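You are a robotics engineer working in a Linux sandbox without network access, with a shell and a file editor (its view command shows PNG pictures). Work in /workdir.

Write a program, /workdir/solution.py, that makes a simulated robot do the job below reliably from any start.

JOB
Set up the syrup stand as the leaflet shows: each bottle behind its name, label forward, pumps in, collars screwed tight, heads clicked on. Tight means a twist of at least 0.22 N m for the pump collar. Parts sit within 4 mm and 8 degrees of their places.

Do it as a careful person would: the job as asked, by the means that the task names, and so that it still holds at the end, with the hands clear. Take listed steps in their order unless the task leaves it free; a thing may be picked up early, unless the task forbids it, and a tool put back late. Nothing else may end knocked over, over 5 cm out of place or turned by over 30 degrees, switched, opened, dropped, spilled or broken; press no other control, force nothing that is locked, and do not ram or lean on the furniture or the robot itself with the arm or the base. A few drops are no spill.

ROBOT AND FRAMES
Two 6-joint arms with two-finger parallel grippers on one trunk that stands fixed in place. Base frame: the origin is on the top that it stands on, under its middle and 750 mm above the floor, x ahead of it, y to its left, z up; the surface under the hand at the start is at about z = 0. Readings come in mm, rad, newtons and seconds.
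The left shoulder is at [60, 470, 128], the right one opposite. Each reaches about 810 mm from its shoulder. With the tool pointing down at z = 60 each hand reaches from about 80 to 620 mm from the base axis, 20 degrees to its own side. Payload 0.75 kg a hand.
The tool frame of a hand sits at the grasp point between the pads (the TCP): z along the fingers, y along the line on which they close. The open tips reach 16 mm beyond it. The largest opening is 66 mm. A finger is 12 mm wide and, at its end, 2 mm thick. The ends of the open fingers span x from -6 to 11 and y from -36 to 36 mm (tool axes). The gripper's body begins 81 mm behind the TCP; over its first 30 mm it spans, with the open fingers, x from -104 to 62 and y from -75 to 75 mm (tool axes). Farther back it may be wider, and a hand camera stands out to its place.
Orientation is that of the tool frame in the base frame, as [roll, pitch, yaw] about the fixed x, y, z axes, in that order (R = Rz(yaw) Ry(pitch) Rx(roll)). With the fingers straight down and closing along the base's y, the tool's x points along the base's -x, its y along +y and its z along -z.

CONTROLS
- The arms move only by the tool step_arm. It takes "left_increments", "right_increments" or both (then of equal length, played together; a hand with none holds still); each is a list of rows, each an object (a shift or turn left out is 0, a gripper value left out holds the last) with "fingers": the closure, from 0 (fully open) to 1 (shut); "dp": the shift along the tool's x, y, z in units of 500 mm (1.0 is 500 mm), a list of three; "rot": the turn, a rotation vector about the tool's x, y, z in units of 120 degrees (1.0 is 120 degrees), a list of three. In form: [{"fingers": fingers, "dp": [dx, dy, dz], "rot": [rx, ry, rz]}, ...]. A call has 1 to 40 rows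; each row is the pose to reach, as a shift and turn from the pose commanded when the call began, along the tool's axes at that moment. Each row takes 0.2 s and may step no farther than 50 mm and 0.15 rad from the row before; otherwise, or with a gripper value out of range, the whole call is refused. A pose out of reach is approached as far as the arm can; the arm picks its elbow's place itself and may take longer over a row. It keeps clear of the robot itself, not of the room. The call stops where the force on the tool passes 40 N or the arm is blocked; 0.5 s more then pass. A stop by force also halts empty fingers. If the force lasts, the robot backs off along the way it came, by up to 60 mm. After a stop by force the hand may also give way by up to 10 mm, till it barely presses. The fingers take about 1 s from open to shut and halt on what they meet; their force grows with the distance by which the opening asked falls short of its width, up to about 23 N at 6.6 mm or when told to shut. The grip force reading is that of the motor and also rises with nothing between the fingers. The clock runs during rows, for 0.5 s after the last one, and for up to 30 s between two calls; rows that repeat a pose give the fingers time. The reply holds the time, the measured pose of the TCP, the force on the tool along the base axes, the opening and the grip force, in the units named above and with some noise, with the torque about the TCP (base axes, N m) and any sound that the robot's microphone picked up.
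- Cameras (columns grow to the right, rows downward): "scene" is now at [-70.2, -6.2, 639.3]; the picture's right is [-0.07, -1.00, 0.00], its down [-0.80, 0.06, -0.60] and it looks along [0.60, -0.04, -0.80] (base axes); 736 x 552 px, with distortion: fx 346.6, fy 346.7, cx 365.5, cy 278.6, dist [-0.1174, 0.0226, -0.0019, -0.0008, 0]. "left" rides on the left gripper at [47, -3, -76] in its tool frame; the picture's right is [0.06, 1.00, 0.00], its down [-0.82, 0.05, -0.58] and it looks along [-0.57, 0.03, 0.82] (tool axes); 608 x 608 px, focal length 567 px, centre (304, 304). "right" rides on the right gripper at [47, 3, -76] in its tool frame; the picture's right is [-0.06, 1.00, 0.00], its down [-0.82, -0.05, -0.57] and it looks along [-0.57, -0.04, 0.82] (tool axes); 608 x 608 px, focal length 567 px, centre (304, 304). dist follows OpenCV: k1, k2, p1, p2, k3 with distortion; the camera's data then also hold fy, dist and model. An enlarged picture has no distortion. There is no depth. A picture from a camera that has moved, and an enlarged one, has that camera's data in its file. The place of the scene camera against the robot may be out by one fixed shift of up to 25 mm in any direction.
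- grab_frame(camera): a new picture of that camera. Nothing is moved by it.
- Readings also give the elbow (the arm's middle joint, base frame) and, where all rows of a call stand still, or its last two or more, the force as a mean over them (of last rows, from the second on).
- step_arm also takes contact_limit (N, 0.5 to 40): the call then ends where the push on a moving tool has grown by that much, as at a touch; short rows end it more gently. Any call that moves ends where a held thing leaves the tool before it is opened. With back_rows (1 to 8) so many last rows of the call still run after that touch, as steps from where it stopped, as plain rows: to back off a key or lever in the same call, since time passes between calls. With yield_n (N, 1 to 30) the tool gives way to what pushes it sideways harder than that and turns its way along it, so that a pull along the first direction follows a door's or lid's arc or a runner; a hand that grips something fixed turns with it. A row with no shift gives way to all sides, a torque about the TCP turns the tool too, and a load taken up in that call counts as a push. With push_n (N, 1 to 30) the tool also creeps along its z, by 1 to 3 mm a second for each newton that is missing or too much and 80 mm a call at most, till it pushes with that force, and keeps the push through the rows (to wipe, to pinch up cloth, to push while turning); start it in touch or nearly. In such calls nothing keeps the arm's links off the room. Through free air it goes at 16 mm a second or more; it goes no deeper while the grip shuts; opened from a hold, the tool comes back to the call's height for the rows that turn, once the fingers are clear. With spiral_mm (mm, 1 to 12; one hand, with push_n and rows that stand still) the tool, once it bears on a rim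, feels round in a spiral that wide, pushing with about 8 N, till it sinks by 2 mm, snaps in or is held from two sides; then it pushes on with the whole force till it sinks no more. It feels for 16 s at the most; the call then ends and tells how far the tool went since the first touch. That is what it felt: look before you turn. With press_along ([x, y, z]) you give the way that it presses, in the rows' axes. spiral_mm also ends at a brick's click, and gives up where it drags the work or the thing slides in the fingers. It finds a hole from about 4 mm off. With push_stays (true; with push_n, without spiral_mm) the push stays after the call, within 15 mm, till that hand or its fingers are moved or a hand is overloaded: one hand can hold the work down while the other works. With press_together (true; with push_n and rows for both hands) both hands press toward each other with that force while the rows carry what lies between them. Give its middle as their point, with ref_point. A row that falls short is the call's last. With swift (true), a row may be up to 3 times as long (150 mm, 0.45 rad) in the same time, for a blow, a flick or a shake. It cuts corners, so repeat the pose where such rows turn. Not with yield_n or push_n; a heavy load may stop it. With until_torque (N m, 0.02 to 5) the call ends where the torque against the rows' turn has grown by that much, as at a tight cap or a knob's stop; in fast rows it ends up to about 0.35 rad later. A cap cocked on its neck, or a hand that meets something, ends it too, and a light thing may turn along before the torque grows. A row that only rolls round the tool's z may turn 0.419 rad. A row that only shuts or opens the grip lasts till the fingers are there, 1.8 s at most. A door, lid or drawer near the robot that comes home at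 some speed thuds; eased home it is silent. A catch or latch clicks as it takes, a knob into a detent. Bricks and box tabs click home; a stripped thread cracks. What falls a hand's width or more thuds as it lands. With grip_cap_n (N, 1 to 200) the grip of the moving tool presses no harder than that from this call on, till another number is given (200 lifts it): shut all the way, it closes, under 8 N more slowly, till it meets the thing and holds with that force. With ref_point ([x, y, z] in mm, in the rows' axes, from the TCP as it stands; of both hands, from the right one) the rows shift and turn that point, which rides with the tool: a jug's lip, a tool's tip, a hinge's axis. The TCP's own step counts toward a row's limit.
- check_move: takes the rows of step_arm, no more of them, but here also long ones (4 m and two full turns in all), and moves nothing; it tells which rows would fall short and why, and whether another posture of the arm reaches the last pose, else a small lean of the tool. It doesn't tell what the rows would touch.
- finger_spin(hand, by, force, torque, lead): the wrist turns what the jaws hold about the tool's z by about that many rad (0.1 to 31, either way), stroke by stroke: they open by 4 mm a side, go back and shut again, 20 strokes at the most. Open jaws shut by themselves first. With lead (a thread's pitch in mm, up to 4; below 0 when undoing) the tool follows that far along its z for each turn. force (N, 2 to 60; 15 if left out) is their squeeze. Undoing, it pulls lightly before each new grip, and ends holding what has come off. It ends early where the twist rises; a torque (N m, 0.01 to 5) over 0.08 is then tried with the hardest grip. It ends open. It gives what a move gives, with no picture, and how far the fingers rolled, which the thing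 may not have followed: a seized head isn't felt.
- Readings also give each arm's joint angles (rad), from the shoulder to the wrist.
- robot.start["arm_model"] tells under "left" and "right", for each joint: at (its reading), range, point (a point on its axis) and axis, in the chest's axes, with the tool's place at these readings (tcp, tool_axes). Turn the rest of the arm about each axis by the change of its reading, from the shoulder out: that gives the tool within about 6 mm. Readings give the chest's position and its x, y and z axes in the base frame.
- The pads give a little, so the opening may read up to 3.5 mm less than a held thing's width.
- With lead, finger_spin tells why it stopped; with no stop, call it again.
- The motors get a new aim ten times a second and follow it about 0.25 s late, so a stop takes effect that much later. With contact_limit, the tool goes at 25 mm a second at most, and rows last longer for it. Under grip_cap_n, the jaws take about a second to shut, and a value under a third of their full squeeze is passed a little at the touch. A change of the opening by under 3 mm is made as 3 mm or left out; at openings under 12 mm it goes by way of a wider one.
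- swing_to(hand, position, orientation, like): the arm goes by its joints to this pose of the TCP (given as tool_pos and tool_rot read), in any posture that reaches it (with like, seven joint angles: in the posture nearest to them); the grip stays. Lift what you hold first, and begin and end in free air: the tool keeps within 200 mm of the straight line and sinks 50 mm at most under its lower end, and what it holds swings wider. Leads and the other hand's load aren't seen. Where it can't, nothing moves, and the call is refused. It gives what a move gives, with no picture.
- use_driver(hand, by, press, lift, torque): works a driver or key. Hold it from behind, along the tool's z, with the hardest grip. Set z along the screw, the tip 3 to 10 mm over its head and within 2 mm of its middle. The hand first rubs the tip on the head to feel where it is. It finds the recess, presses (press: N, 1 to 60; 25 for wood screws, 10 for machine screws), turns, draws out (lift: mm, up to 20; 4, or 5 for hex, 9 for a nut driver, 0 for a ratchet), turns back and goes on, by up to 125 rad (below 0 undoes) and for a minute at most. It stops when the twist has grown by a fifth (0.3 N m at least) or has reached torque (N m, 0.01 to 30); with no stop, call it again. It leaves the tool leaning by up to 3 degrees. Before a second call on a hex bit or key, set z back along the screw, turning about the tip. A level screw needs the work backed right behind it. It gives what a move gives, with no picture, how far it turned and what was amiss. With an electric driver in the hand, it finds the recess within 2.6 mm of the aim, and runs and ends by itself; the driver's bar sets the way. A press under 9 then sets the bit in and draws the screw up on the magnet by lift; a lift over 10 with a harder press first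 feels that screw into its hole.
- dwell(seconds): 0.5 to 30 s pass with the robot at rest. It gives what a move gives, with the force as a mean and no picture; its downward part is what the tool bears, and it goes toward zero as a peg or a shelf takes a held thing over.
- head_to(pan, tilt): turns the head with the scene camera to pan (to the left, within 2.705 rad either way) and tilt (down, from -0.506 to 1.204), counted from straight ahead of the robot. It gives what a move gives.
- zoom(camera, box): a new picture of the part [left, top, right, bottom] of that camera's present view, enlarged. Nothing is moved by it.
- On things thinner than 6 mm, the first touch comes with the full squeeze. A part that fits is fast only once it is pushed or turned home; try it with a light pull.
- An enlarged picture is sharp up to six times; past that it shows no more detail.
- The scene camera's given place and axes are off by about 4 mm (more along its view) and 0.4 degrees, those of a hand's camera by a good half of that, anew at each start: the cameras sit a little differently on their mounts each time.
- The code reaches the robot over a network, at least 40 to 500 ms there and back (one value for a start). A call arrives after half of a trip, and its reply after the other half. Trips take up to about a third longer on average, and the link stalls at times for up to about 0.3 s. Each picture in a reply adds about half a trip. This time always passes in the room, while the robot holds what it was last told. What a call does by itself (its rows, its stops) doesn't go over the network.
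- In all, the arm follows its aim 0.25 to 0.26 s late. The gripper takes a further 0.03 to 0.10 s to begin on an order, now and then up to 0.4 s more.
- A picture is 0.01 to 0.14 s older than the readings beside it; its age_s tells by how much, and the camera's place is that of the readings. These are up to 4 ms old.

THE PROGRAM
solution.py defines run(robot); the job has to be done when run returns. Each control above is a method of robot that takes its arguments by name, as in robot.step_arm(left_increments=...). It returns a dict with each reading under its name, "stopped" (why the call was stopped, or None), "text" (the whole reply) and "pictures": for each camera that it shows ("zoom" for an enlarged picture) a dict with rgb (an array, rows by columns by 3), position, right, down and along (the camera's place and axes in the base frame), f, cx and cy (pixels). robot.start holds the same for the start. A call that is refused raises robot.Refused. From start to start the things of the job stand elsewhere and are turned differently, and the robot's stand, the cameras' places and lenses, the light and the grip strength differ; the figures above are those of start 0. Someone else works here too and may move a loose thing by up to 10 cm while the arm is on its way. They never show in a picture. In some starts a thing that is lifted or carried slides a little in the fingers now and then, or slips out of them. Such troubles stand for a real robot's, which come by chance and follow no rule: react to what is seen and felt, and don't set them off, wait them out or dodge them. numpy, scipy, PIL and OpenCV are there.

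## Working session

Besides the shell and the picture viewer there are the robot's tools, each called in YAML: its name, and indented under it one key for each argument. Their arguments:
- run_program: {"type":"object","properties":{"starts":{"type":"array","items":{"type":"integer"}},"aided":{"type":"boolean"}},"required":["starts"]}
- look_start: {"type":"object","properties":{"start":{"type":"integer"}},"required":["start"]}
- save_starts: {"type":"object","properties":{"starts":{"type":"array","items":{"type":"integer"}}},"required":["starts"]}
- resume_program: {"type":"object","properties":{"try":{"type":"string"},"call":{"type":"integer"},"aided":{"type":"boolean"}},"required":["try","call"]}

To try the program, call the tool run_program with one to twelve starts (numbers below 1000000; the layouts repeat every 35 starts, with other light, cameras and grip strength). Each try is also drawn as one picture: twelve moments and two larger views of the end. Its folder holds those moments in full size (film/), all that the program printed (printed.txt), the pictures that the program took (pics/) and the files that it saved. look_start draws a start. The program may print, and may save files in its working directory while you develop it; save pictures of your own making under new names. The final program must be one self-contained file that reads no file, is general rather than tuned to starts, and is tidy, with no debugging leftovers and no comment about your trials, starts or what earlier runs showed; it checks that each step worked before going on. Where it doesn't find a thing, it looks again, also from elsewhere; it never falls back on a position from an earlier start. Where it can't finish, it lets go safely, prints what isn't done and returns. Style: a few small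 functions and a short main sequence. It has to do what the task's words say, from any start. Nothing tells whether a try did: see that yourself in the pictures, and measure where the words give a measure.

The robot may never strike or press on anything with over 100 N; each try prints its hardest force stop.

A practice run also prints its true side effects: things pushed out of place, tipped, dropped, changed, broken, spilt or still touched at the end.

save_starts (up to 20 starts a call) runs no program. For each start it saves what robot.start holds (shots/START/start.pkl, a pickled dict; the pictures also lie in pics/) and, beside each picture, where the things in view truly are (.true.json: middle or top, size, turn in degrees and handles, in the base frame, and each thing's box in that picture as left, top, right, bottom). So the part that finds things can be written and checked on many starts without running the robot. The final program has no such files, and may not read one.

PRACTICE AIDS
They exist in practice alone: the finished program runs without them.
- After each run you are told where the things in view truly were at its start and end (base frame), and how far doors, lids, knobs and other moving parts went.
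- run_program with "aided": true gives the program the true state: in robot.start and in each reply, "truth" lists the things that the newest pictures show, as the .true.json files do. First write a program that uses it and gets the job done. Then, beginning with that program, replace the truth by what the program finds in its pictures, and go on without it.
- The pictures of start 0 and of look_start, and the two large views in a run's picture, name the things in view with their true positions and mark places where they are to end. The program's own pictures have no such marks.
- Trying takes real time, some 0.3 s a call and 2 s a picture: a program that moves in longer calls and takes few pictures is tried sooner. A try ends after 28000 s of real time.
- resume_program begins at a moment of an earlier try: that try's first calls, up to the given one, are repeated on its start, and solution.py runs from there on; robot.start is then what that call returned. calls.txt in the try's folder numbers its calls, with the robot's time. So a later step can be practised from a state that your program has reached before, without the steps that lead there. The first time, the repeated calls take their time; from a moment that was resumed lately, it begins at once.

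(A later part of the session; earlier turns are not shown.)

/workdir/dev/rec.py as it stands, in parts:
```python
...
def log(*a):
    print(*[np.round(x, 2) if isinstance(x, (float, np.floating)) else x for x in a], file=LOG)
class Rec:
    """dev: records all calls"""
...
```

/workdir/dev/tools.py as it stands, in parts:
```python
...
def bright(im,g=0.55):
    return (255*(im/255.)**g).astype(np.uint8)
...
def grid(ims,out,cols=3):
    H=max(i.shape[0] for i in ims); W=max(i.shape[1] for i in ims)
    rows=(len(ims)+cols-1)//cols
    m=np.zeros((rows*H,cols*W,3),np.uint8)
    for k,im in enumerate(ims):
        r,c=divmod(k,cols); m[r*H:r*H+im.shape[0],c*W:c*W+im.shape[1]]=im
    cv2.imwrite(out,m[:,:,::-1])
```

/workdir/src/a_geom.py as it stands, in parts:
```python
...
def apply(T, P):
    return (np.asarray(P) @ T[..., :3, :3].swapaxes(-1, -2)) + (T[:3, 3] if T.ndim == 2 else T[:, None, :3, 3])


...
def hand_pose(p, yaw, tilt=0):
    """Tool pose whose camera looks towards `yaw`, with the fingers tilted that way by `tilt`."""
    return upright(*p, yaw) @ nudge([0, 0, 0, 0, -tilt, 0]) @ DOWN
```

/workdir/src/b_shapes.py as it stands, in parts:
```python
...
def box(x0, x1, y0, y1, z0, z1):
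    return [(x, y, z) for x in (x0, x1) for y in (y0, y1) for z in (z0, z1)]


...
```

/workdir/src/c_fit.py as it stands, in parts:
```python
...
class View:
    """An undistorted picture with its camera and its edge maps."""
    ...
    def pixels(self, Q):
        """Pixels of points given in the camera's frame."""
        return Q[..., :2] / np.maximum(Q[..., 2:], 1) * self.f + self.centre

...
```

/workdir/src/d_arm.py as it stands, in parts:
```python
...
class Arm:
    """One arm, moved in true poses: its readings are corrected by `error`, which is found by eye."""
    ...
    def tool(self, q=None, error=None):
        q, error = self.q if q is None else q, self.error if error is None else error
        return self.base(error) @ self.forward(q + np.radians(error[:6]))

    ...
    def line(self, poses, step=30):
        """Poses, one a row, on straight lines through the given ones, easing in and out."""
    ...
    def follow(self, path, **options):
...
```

```bash
cd /workdir; cat dev/e8.py dev/e10.py dev/tools.py tmp/cat.py; ls shots/0 shots/0/pics; python3 -c "
import json
d=json.load(open('shots/0/pics/000_scene.true.json'))
print(json.dumps(d)[:2500])"
```

```text
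def run(robot):
    robot=Rec(robot)
    arm=Arm(robot,'right'); S=upright(263,-80); N=[0]
    def look(tag,items=(),box=None):
        v=arm.look(box); v.blockers=[(FINGERS[s],arm.tool(v.q)@upright(y=s*arm.opening/2)) for s in (-1,1)]; return v
    def save(tag,v,items):
        N[0]+=1; cv2.imwrite('o%02d_%s.jpg'%(N[0],tag),overlay(v,[(s,inv(v.pose)@T) for s,T in items],1)[:,:,::-1])
    def loc(shape,v,T,sig):
        x,cov,sup=fit(shape,[v],lambda x:[inv(v.pose)@T@nudge(x)],np.zeros(6),spread_of(sig)); log('   fit',x,sup); return T@nudge(x)
    def st(tag): log(tag,'n',robot.n,'tool',arm.tool()[:3,3],'open',arm.opening,robot.last.get('right_gripper_force'),'F',arm.force,robot.last.get('right_moment'))
    def via(*Ts): arm.follow(arm.line([arm.tool(),*Ts]))
    for p,yaw,tilt in [([263,-220,200],90,0),([200,-130,200],0,0),([150,-200,190],45,0),([300,-300,250],110,25),([263,-80,220],90,-15),([330,-120,200],180,0)]:
        arm.move(hand_pose(p,yaw,tilt)); v=look('c')
        arm.error,arm.spread,sup=fit(STAND,[v],lambda e:[inv(arm.camera(v.q,e))@S],arm.error,arm.spread+spread_of([.03]*6,[0]*12))
        log(sup,arm.error)
    def pick(tag,shape,P,z,yaw,opening,up,hover=45,rel=False):
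        G=lambda P: hand_pose(P[:3,3]+[0,0,z+8],yaw)
        H=raised(G(P),hover); h=max(225,arm.tool()[2,3]) if tag!='bottle' else 190
        via(raised(arm.tool(),h-arm.tool()[2,3]),raised(H,h-H[2,3]),H); arm.grip(opening)
        v=look(tag); P=loc(shape,v,P,[3,3,.5,.01,.01,4]); save(tag,v,[(shape,P)])
        arm.move(raised(G(P),8),15); arm.move(G(P),10); arm.settle(G(P),1.2,2); st('at')
        arm.grip(0); st('shut'); held=inv(arm.tool())@P
        arm.move(raised(arm.tool(),up),15); st('up')
        v=look(tag); P=loc(shape,v,arm.tool(v.q)@held,[1.5,1.5,1.5,1.5,1.5,2]); save(tag+'held',v,[(shape,P)])
        return inv(arm.tool(v.q))@P, held
    # bottle
    held,h0=pick('bottle',BOTTLE,upright(115,9,0,165),121,30,50,50,40)
    goal=upright(263,-165,10,180); T=goal@inv(h0)
    via(raised(upright(-110)@T,42),raised(T,42)); arm.settle(raised(T,42),1.2,2); st('over')
    v=look('b'); v.blockers.append((BOTTLE,arm.tool(v.q)@held)); S2=loc(STAND,v,S,[2,2,2,.3,.3,.3]); P=loc(BOTTLE,v,arm.tool(v.q)@held,[1.5,1.5,1.5,1.5,1.5,2]) if 0 else arm.tool(v.q)@held; save('over',v,[(STAND,S2),(BOTTLE,P)])
    arm.move(raised(T,26),10); arm.settle(raised(T,26),1.2,2); st('mouth')
    arm.move(raised(T,-4),5,contact_limit=8); st('in')
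    arm.grip(50); st('open'); arm.move(raised(T,60),15)
    v=look('b'); B=loc(BOTTLE,v,goal,[1.5,1.5,.5,.01,.01,2]); save('placed',v,[(BOTTLE,B)])
    # pump
    held,h0=pick('pump',PUMP,upright(383,-255,124),13,40,36,148)
    goal=upright(*B[:2,3],142,10); T=goal@inv(held)
    via(raised(T,128)); arm.settle(raised(T,128),1.2,2); st('over')
    v=look('p'); B2=loc(BOTTLE,v,B,[1.5,1.5,1,.01,.01,2]); save('pumpover',v,[(BOTTLE,B2),(PUMP,arm.tool(v.q)@held)])
    arm.move(raised(T,45),10,contact_limit=8); st('half'); arm.settle(raised(T,45),1.2,2)
    arm.move(raised(T,-3),5,contact_limit=8); st('in')
    arm.grip(36); st('open'); arm.move(raised(T,50),15)
    v=look('b'); PP=loc(PUMP,v,goal,[1.5,1.5,1,.01,.01,.01]); save('pumped',v,[(PUMP,PP)])
    # collar
    held,h0=pick('collar',COLLAR,upright(150,-252),11.5,40,56,40)
    goal=upright(*PP[:2,3],128,10); T=goal@inv(held)
    via(raised(arm.tool(),150),raised(T,75),raised(T,56)); arm.settle(raised(T,56),1,3); st('over')
    v=look('p'); P2=loc(PUMP,v,PP,[1.5,1.5,.5,.01,.01,.01]); save('collarover',v,[(PUMP,P2),(COLLAR,arm.tool(v.q)@held)])
    arm.move(raised(T,24),10,contact_limit=8); st('half'); arm.settle(raised(T,24),.8,3)
    arm.move(raised(T,-3),5,contact_limit=8); st('in')
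    v=look('p'); save('collaron',v,[(PUMP,P2)])
    log('STATE',arm.error.tolist(),PP.tolist())
    for k in range(5):
        r=arm.read(robot.finger_spin(hand='right',by=7,force=15,torque=0.3,lead=3)); st('spun'); log(r['stopped'])
        v=look('p'); C=loc(COLLAR,v,upright(*PP[:2,3],133),[1,1,4,1,1,.01]); log('collar',C[:3,3]); save('spun',v,[(COLLAR,C)])
        if r['stopped'] or 'stopped:' in r['text']: break
        G=hand_pose(C[:3,3]+[0,0,19.5],50); arm.move(G); arm.settle(G,1,3); st('again')
    arm.grip(56); arm.move(raised(arm.tool(),70),15)
    v=look('b'); PP=loc(PUMP,v,PP,[1.5,1.5,1,.01,.01,.01]); C=loc(COLLAR,v,goal,[1.5,1.5,2,.01,.01,.01]); save('tight',v,[(PUMP,PP),(COLLAR,C)])
    # head
    held,h0=pick('head',HEAD,upright(166.4,-308.5,0,-70),12,110,48,40)
    goal=upright(*PP[:2,3],166,180); T=goal@inv(held)
    via(raised(arm.tool(),160),raised(T,35)); arm.settle(raised(T,35),1,3); st('over')
    v=look('p'); P2=loc(PUMP,v,PP,[1.5,1.5,.5,.01,.01,.01]); save('headover',v,[(PUMP,P2),(HEAD,arm.tool(v.q)@held)])
    arm.move(raised(T,14),10); arm.settle(raised(T,14),.8,4); st('above')
    arm.move(raised(T,-3),3,contact_limit=8); st('in')
    arm.play([{}]*5,push_n=25,spiral_mm=3); st('pushed')
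    v=look('p'); save('headon',v,[(PUMP,P2)])
    arm.grip(48); arm.move(raised(arm.tool(),50),15)
    v=look('b'); C=loc(HEAD,v,goal,[1.5,1.5,3,.01,.01,3]); save('done',v,[(HEAD,C)])

def run(robot):
    robot=Rec(robot)
    if 'right' not in robot.start['pictures']: robot.start['pictures']=robot.grab_frame(camera='right')['pictures']
    if 'arm_model' not in robot.start: robot.start['arm_model']={'right':{'point':[0,[60,-470,0]]}}
    arm=Arm(robot,'right'); arm.error=np.array([-0.24616803853972638, 0.19439778869153934, -0.03807371162656113, 1.4273260850285256, -1.954327153612049, -0.9254461604728059, -0.26894362313294595, -0.02833196664964155, 1.19580774473227, -0.14776795116443114, 0.1647057450767243, 0.08369246903959501, -5.5609214401930664, -1.3122679640013077, -0.9594834503903392, 0.3399656089855952, -0.03911103589882335, -0.013388460398328365])
    def st(tag): log(tag,'n',robot.n,'tool',arm.tool()[:3,3],'open',arm.opening,robot.last.get('right_gripper_force'),'F',arm.force,robot.last.get('right_moment'))
    def dz(d,**k):
        v=arm.tool()[:3,:3].T@[0,0,d]; return arm.play([{'dp':(v/500).tolist()}]*3,**k)
    def roll(by,step=.4,**k):
        n=int(abs(by)/step)+1
        return arm.play([{'rot':[0,0,np.degrees(by)*(i+1)/n/120]} for i in range(n)],**k)
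    C=upright(262,-164,138)
    def see(C):
        v=arm.look(); v.blockers=[(FINGERS[s],arm.tool(v.q)@upright(y=s*arm.opening/2)) for s in (-1,1)]
        x,cov,sup=fit(COLLAR,[v],lambda x:[inv(v.pose)@C@nudge(x)],np.zeros(6),spread_of([1.5,1.5,3,2,2,.01])); C=C@nudge(x); log('collar',C[:3,3],lean_of(C),sup); return upright(*C[:3,3])
    for k in range(6):
        arm.grip(50); roll(-2.75-arm.q[5]); C=see(C)
        G=hand_pose(C[:3,3]+[0,0,19],yaw_of(arm.tool()@DOWN)); arm.move(G); arm.settle(G,1.2,2)
        arm.grip(0,grip_cap_n=10); st('shut'); a=arm.q[5]
        r=roll(5.5,push_n=3,until_torque=.1); st('rolled %.2f'%(arm.q[5]-a))
        if r['stopped']: break
    arm.grip(50); roll(-arm.q[5]); C=see(C)
    G=hand_pose(C[:3,3]+[0,0,19],yaw_of(arm.tool()@DOWN)); arm.move(G); arm.settle(G,1.2,2)
    arm.grip(0,grip_cap_n=200); st('shut'); a=arm.q[5]
    r=roll(1.5,.04,until_torque=.3); st('rolled %.2f'%(arm.q[5]-a))
    r=robot.dwell(seconds=.5); st('dwell')
    arm.grip(50); see(C)
import numpy as np, cv2, json, pickle
from scipy.spatial.transform import Rotation as Rot
def loadpic(f):
    p=json.load(open(f.replace('.png','.json'))); p={k:(np.array(v) if isinstance(v,list) else v) for k,v in p.items()}
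    p['rgb']=cv2.imread(f)[:,:,::-1].copy(); return p
def bright(im,g=0.55):
    return (255*(im/255.)**g).astype(np.uint8)
def show(im,out,s=1):
    if s!=1: im=cv2.resize(im,None,fx=s,fy=s,interpolation=cv2.INTER_CUBIC)
    cv2.imwrite(out,im[:,:,::-1])
def grid(ims,out,cols=3):
    H=max(i.shape[0] for i in ims); W=max(i.shape[1] for i in ims)
    rows=(len(ims)+cols-1)//cols
    m=np.zeros((rows*H,cols*W,3),np.uint8)
    for k,im in enumerate(ims):
        r,c=divmod(k,cols); m[r*H:r*H+im.shape[0],c*W:c*W+im.shape[1]]=im
    cv2.imwrite(out,m[:,:,::-1])
import sys, cv2, numpy as np
def sheet(files, out, cols=3, w=600):
    ims=[]
    for f in files:
        im=cv2.imread(f) if isinstance(f,str) else f
        s=w/max(im.shape[:2])
        im=cv2.resize(im,None,fx=s,fy=s,interpolation=cv2.INTER_AREA if s<1 else cv2.INTER_CUBIC)
        if isinstance(f,str): cv2.putText(im,f.split('/')[-1],(4,16),0,0.5,(0,255,255),1)
        ims.append(im)
    H=max(i.shape[0] for i in ims); W=max(i.shape[1] for i in ims)
    rows=(len(ims)+cols-1)//cols
    m=np.zeros((rows*H,cols*W,3),np.uint8)
    for k,im in enumerate(ims):
        r,c=divmod(k,cols); m[r*H:r*H+im.shape[0],c*W:c*W+im.shape[1]]=im
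    cv2.imwrite(out,m)
if __name__=='__main__':
    sheet(sys.argv[4:],sys.argv[1],int(sys.argv[2]),int(sys.argv[3]))
shots/0:
pics
start.pkl

shots/0/pics:
000_left.json
000_left.png
000_left.true.json
000_right.json
000_right.png
000_right.true.json
000_scene.json
000_scene.png
000_scene.true.json
{"time_s": 0.0, "things": [{"name": "vanilla syrup", "centre": [267.0, 221.0, 66.0], "size": [50.0, 50.0, 132.0], "yaw": -110.0, "tilt": 0, "foot_top_z": [0.0, 132.0], "box": [214, 300, 262, 354]}, {"name": "dip pump", "centre": [383.0, -255.0, 82.0], "size": [26.0, 26.0, 152.0], "yaw": -90.0, "tilt": 0, "foot_top_z": [6.0, 158.0], "box": [462, 234, 483, 283]}, {"name": "cherry syrup", "centre": [363.0, 146.0, 66.0], "size": [50.0, 50.0, 132.0], "yaw": -3.0, "tilt": 0, "foot_top_z": [0.0, 132.0], "box": [263, 256, 298, 309]}, {"name": "dip pump", "centre": [383.0, -310.0, 82.0], "size": [26.0, 26.0, 152.0], "yaw": -90.0, "tilt": 0, "foot_top_z": [6.0, 158.0], "box": [485, 234, 509, 281]}, {"name": "mint syrup", "centre": [172.0, 86.0, 66.0], "size": [50.0, 50.0, 132.0], "yaw": -109.0, "tilt": 0, "foot_top_z": [0.0, 132.0], "box": [285, 345, 326, 397]}, {"name": "dip pump", "centre": [383.0, -365.0, 82.0], "size": [26.0, 26.0, 152.0], "yaw": -90.0, "tilt": 0, "foot_top_z": [6.0, 158.0], "box": [507, 232, 535, 280]}, {"name": "pump collar", "centre": [150.0, -246.0, 10.0], "size": [34.0, 34.0, 19.0], "yaw": -127.0, "tilt": 0, "foot_top_z": [0.0, 19.0], "box": [476, 370, 496, 390]}, {"name": "pump head", "centre": [63.0, -243.0, 10.0], "size": [26.0, 59.0, 20.0], "yaw": -19.0, "tilt": 0, "foot_top_z": [0.0, 20.0], "box": [479, 414, 514, 433]}, {"name": "pump collar", "centre": [245.0, -282.0, 10.0], "size": [34.0, 34.0, 19.0], "yaw": -80.0, "tilt": 0, "foot_top_z": [0.0, 19.0],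 "box": [481, 325, 500, 343]}, {"name": "pump head", "centre": [310.0, -262.0, 10.0], "size": [26.0, 59.0, 20.0], "yaw": 27.0, "tilt": 0, "foot_top_z": [0.0, 20.0], "box": [461, 301, 485, 319]}, {"name": "pump collar", "centre": [412.0, -139.0, 10.0], "size": [34.0, 34.0, 19.0], "yaw": -57.0, "tilt": 0, "foot_top_z": [0.0, 19.0], "box": [403, 267, 420, 282]}, {"name": "pump head", "centre": [217.0, -408.0, 10.0], "size": [26.0, 59.0, 20.0], "yaw": -7.0, "tilt": 0, "foot_top_z": [0.0, 20.0], "box": [536, 333, 565, 348]}, {"name": "crank", "centre": [391.0, 401.0, 19.0], "size": [108.0, 26.0, 38.0], "yaw": -93.0, "tilt": 0, "foot_top_z": [0.0, 38.0], "box": [152, 282, 196, 299]}, {"name": "domed thumb nut", "centre": [333.0, 470.0, 10.0], "size": [25.0, 25.0, 20.0], "yaw": -90.0, "tilt": 0, "foot_top_z": [0.0, 20.0], "box": [132, 310, 146, 323]}, {"name": "mill case", "centre": [313.0, 610.0, 53.0], "size": [148.0, 148.0, 105.0], "yaw": -90.0, "tilt": 0, "foot_top_z": [0.0, 105.0], "box":
```

View /workdir/start0/pics/000_scene.png

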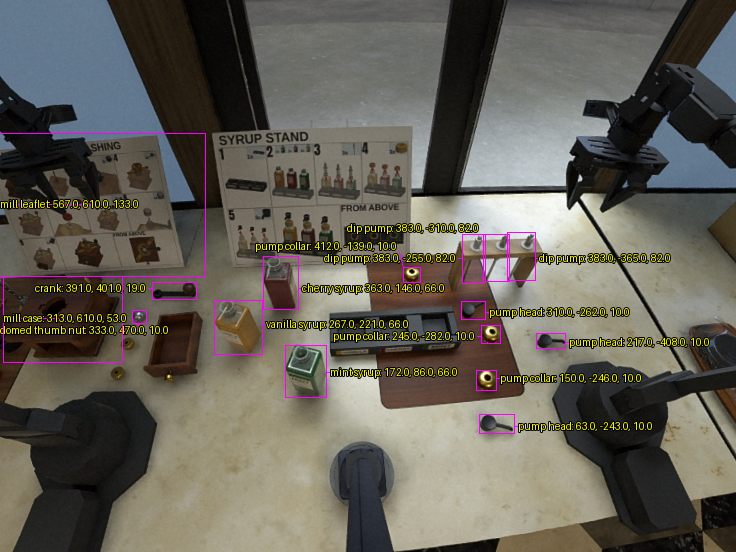

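```bash
cd /workdir; cat dev/e7.py; ls runs; python3 -c "
import pickle,cv2,numpy as np
d=pickle.load(open('runs/013_start3/out.pkl','rb'))
print({k:type(v) for k,v in d.items()})
for k,v in d.items():
    print(k, v.keys() if isinstance(v,dict) else [type(x) for x in v])
"
```

```text
def run(robot):
    robot=Rec(robot); OUT={}
    for n,s in (('left',1),('right',-1)):
        arm=Arm(robot,n); T=arm.tool()
        arm.follow(arm.line([T,hand_pose([320,s*480,280],0)]))
    robot.head_to(pan=0,tilt=1.1)
    def z(tag,box):
        r=robot.zoom(camera='scene',box=box); OUT[tag]=dict(r['pictures']['zoom'],truth=r.get('truth')); return View(OUT[tag])
    r=robot.grab_frame(camera='scene'); OUT['full']=dict(r['pictures']['scene'],truth=r.get('truth'))
    z('L',[140,140,500,410]); z('R',[320,140,680,410])
    pickle.dump(OUT,open('out.pkl','wb'))
002_start1
004_start0
005_start0
006_start0
007_start0
007_start1
007_start2
008_start0
009_start0
010_start0
010_start36
011_start0
011_start37
012_start0
013_start18
013_start3
014_start37
015_start37
016_start37
017_start37
018_start37
{'full': <class 'dict'>, 'L': <class 'dict'>, 'R': <class 'dict'>}
full dict_keys(['position', 'right', 'down', 'along', 'f', 'cx', 'cy', 'fy', 'dist', 'model', 'age_s', 'rgb', 'truth'])
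L dict_keys(['position', 'right', 'down', 'along', 'f', 'cx', 'cy', 'age_s', 'rgb', 'truth'])
R dict_keys(['position', 'right', 'down', 'along', 'f', 'cx', 'cy', 'age_s', 'rgb', 'truth'])
```

```bash
cd /workdir; python3 -c "
import pickle,cv2,numpy as np,sys
sys.path.insert(0,'dev')
from tools import *
ims=[]
for s in (3,18):
    d=pickle.load(open(f'runs/013_start{s}/out.pkl','rb'))
    print(d['L']['rgb'].shape,d['L']['f'],d['full']['f'],d['full']['position'],d['full']['along'])
    ims+= [bright(d['L']['rgb'],.8),bright(d['R']['rgb'],.8)]
grid(ims,'tmp/a.png',2)
"; python3 - <<'E'
import pickle,glob,json,numpy as np
for s in range(0,35,5):
    d=pickle.load(open(f'/workdir/shots/{s}/start.pkl','rb'))
    p=d['pictures']['scene']; print(s,p['rgb'].shape,round(p['f']),np.round(p['position']),d['head pan, tilt'],d['pictures']['left']['rgb'].shape,round(d['pictures']['left']['f']), d['left_tool_pos'], d['right_tool_pos'])
print(d.keys())
E
```

```text
(550, 736, 3) 654.7 344.4 [-84.9  -0.  624.7] [ 4.539e-01 -5.000e-04 -8.910e-01]
(550, 736, 3) 780.6 402.8 [-84.9   0.  624.8] [ 4.547e-01  4.000e-04 -8.906e-01]
0 (552, 736, 3) 347 [-70.  -6. 639.] [-0.068, 0.925] (608, 608, 3) 567 [396.8, 470.8, 275.1] [339.8, -406.6, 279.7]
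5 (552, 736, 3) 372 [-69. -13. 641.] [-0.147, 0.904] (608, 608, 3) 567 [300.9, 469.9, 325.1] [299.6, -426.7, 368.2]
10 (552, 736, 3) 341 [-86. -27. 628.] [-0.351, 1.056] (608, 608, 3) 567 [396.8, 470.2, 303.4] [278.4, -312.9, 308.2]
15 (552, 736, 3) 442 [-75.  -8. 634.] [-0.096, 0.979] (608, 608, 3) 567 [300.2, 469.7, 324.6] [307.5, -283.7, 329.7]
20 (552, 736, 3) 345 [-70.   2. 640.] [0.021, 0.922] (608, 608, 3) 567 [396.5, 469.5, 273.4] [260.2, -383.4, 280.0]
25 (552, 736, 3) 408 [-76. -16. 634.] [-0.188, 0.977] (608, 608, 3) 567 [300.5, 469.6, 323.7] [280.5, -367.0, 328.5]
30 (552, 736, 3) 335 [-79.  10. 630.] [0.127, 1.026] (608, 608, 3) 567 [396.5, 470.9, 295.3] [305.0, -286.2, 300.5]
dict_keys(['stopped', 'text', 'clock', 'left_tool_pos', 'left_tool_rot', 'left_ft_force', 'left_moment', 'left_opening', 'left_gripper_force', 'left_joint angles', 'left_elbow', 'right_tool_pos', 'right_tool_rot', 'right_ft_force', 'right_moment', 'right_opening', 'right_gripper_force', 'right_joint angles', 'right_elbow', 'chest position', 'chest axes', 'head pan, tilt', 'pictures', 'arm_model'])
```

View /workdir/tmp/a.png

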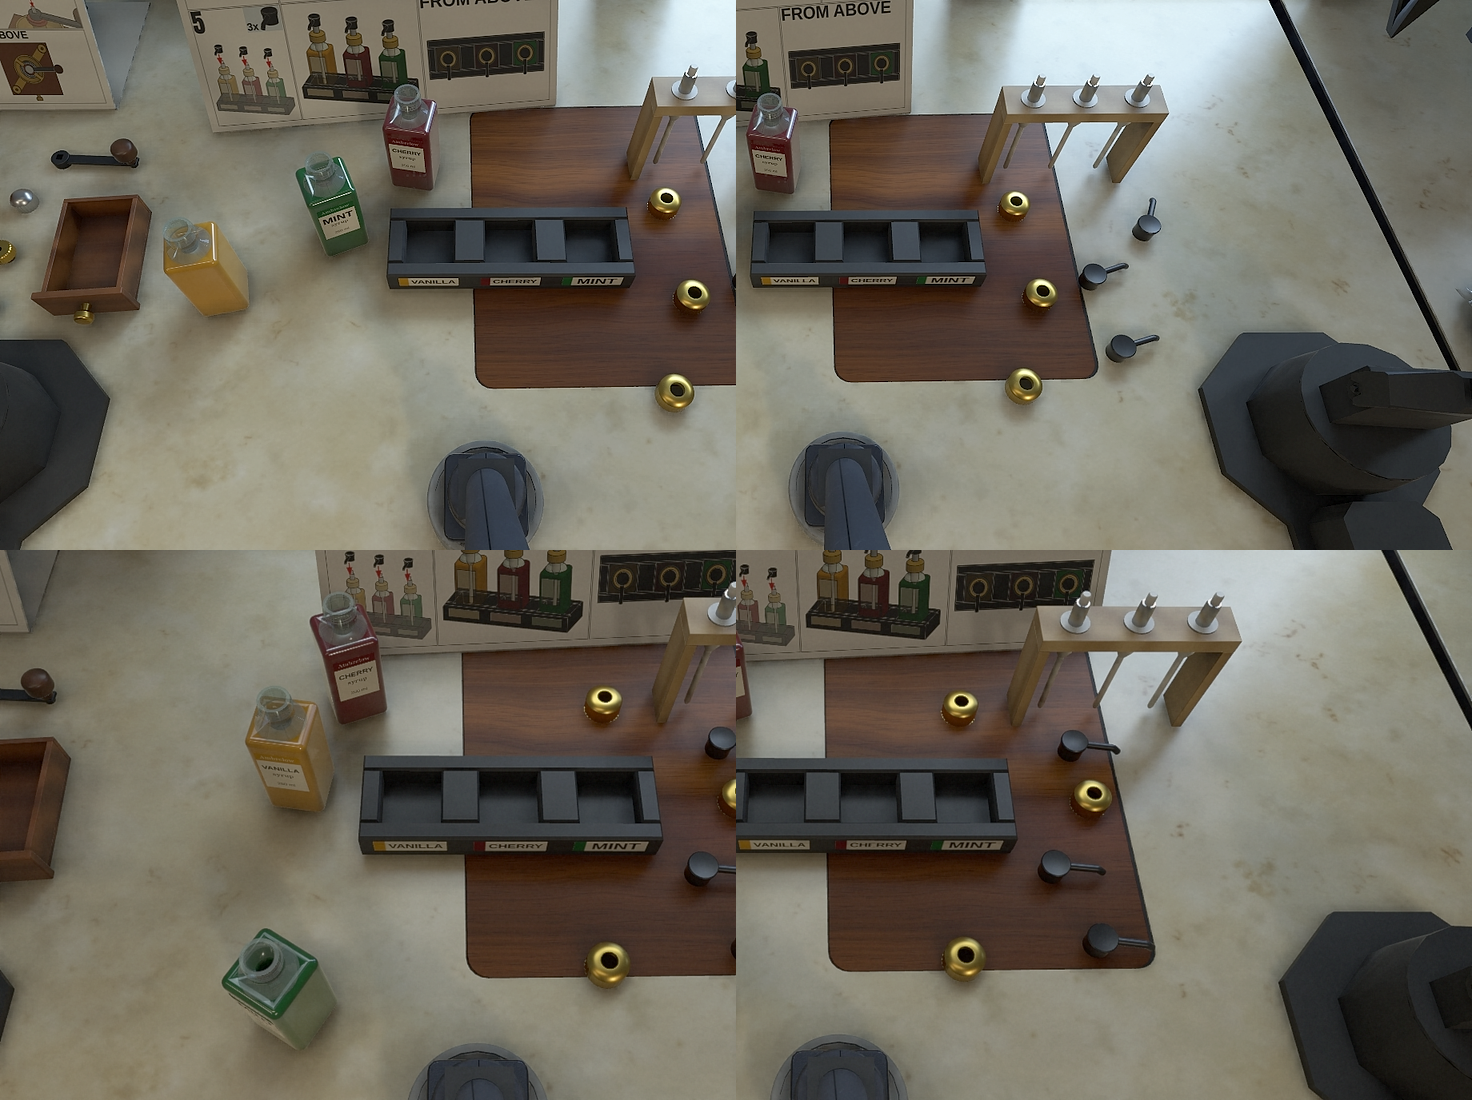

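```bash
cd /workdir; cat > dev/e11.py <<'E'
def run(robot):
    robot=Rec(robot); OUT={}
    for n,s in (('left',1),('right',-1)):
        arm=Arm(robot,n); T=arm.tool()
        arm.follow(arm.line([T,hand_pose([320,s*480,280],0)]))
    robot.head_to(pan=0,tilt=1.05)
    OUT['full']=robot.grab_frame(camera='scene')['pictures']['scene']; head=View(OUT['full'])
    def z(tag,*b):
        uv=head.pixels(apply(inv(head.pose),box(*b)))
        fr=np.r_[uv.min(0).clip(0),np.minimum(uv.max(0),head.rgb.shape[1::-1])]
        OUT[tag]=robot.zoom(camera='scene',box=[int(x) for x in fr])['pictures']['zoom']; log(tag,fr,OUT[tag]['rgb'].shape,OUT[tag]['f'],OUT[tag]['cx'],OUT[tag]['cy'],OUT[tag]['along'])
    z('all',0,650,-520,400,0,270); z('L',20,480,-70,370,0,140); z('R',20,480,-500,-40,0,140)
    pickle.dump(OUT,open('out.pkl','wb'))
E
cat src/a_geom.py src/b_shapes.py src/c_fit.py src/d_arm.py dev/rec.py dev/e11.py > solution.py
python3 - <<'E'
import json,glob,collections
c=collections.Counter()
for s in range(35):
    seen=set()
    for f in glob.glob(f'/workdir/shots/{s}/pics/*.true.json'):
        for t in json.load(open(f))['things']: seen.add((t['name'],tuple(t.get('centre',t.get('top',[])))))
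    for n,_ in seen: c[n]+=1
print(c)
E
```

```text
Counter({'dip pump': 105, 'pump collar': 105, 'pump head': 105, 'thumb nut': 43, 'mint syrup': 35, 'vanilla syrup': 35, 'cherry syrup': 35, 'domed thumb nut': 34, 'mill case': 25, 'crank': 17, 'grounds drawer': 9, 'mill leaflet': 8, 'syrup stand': 1, 'syrup leaflet': 1})
```

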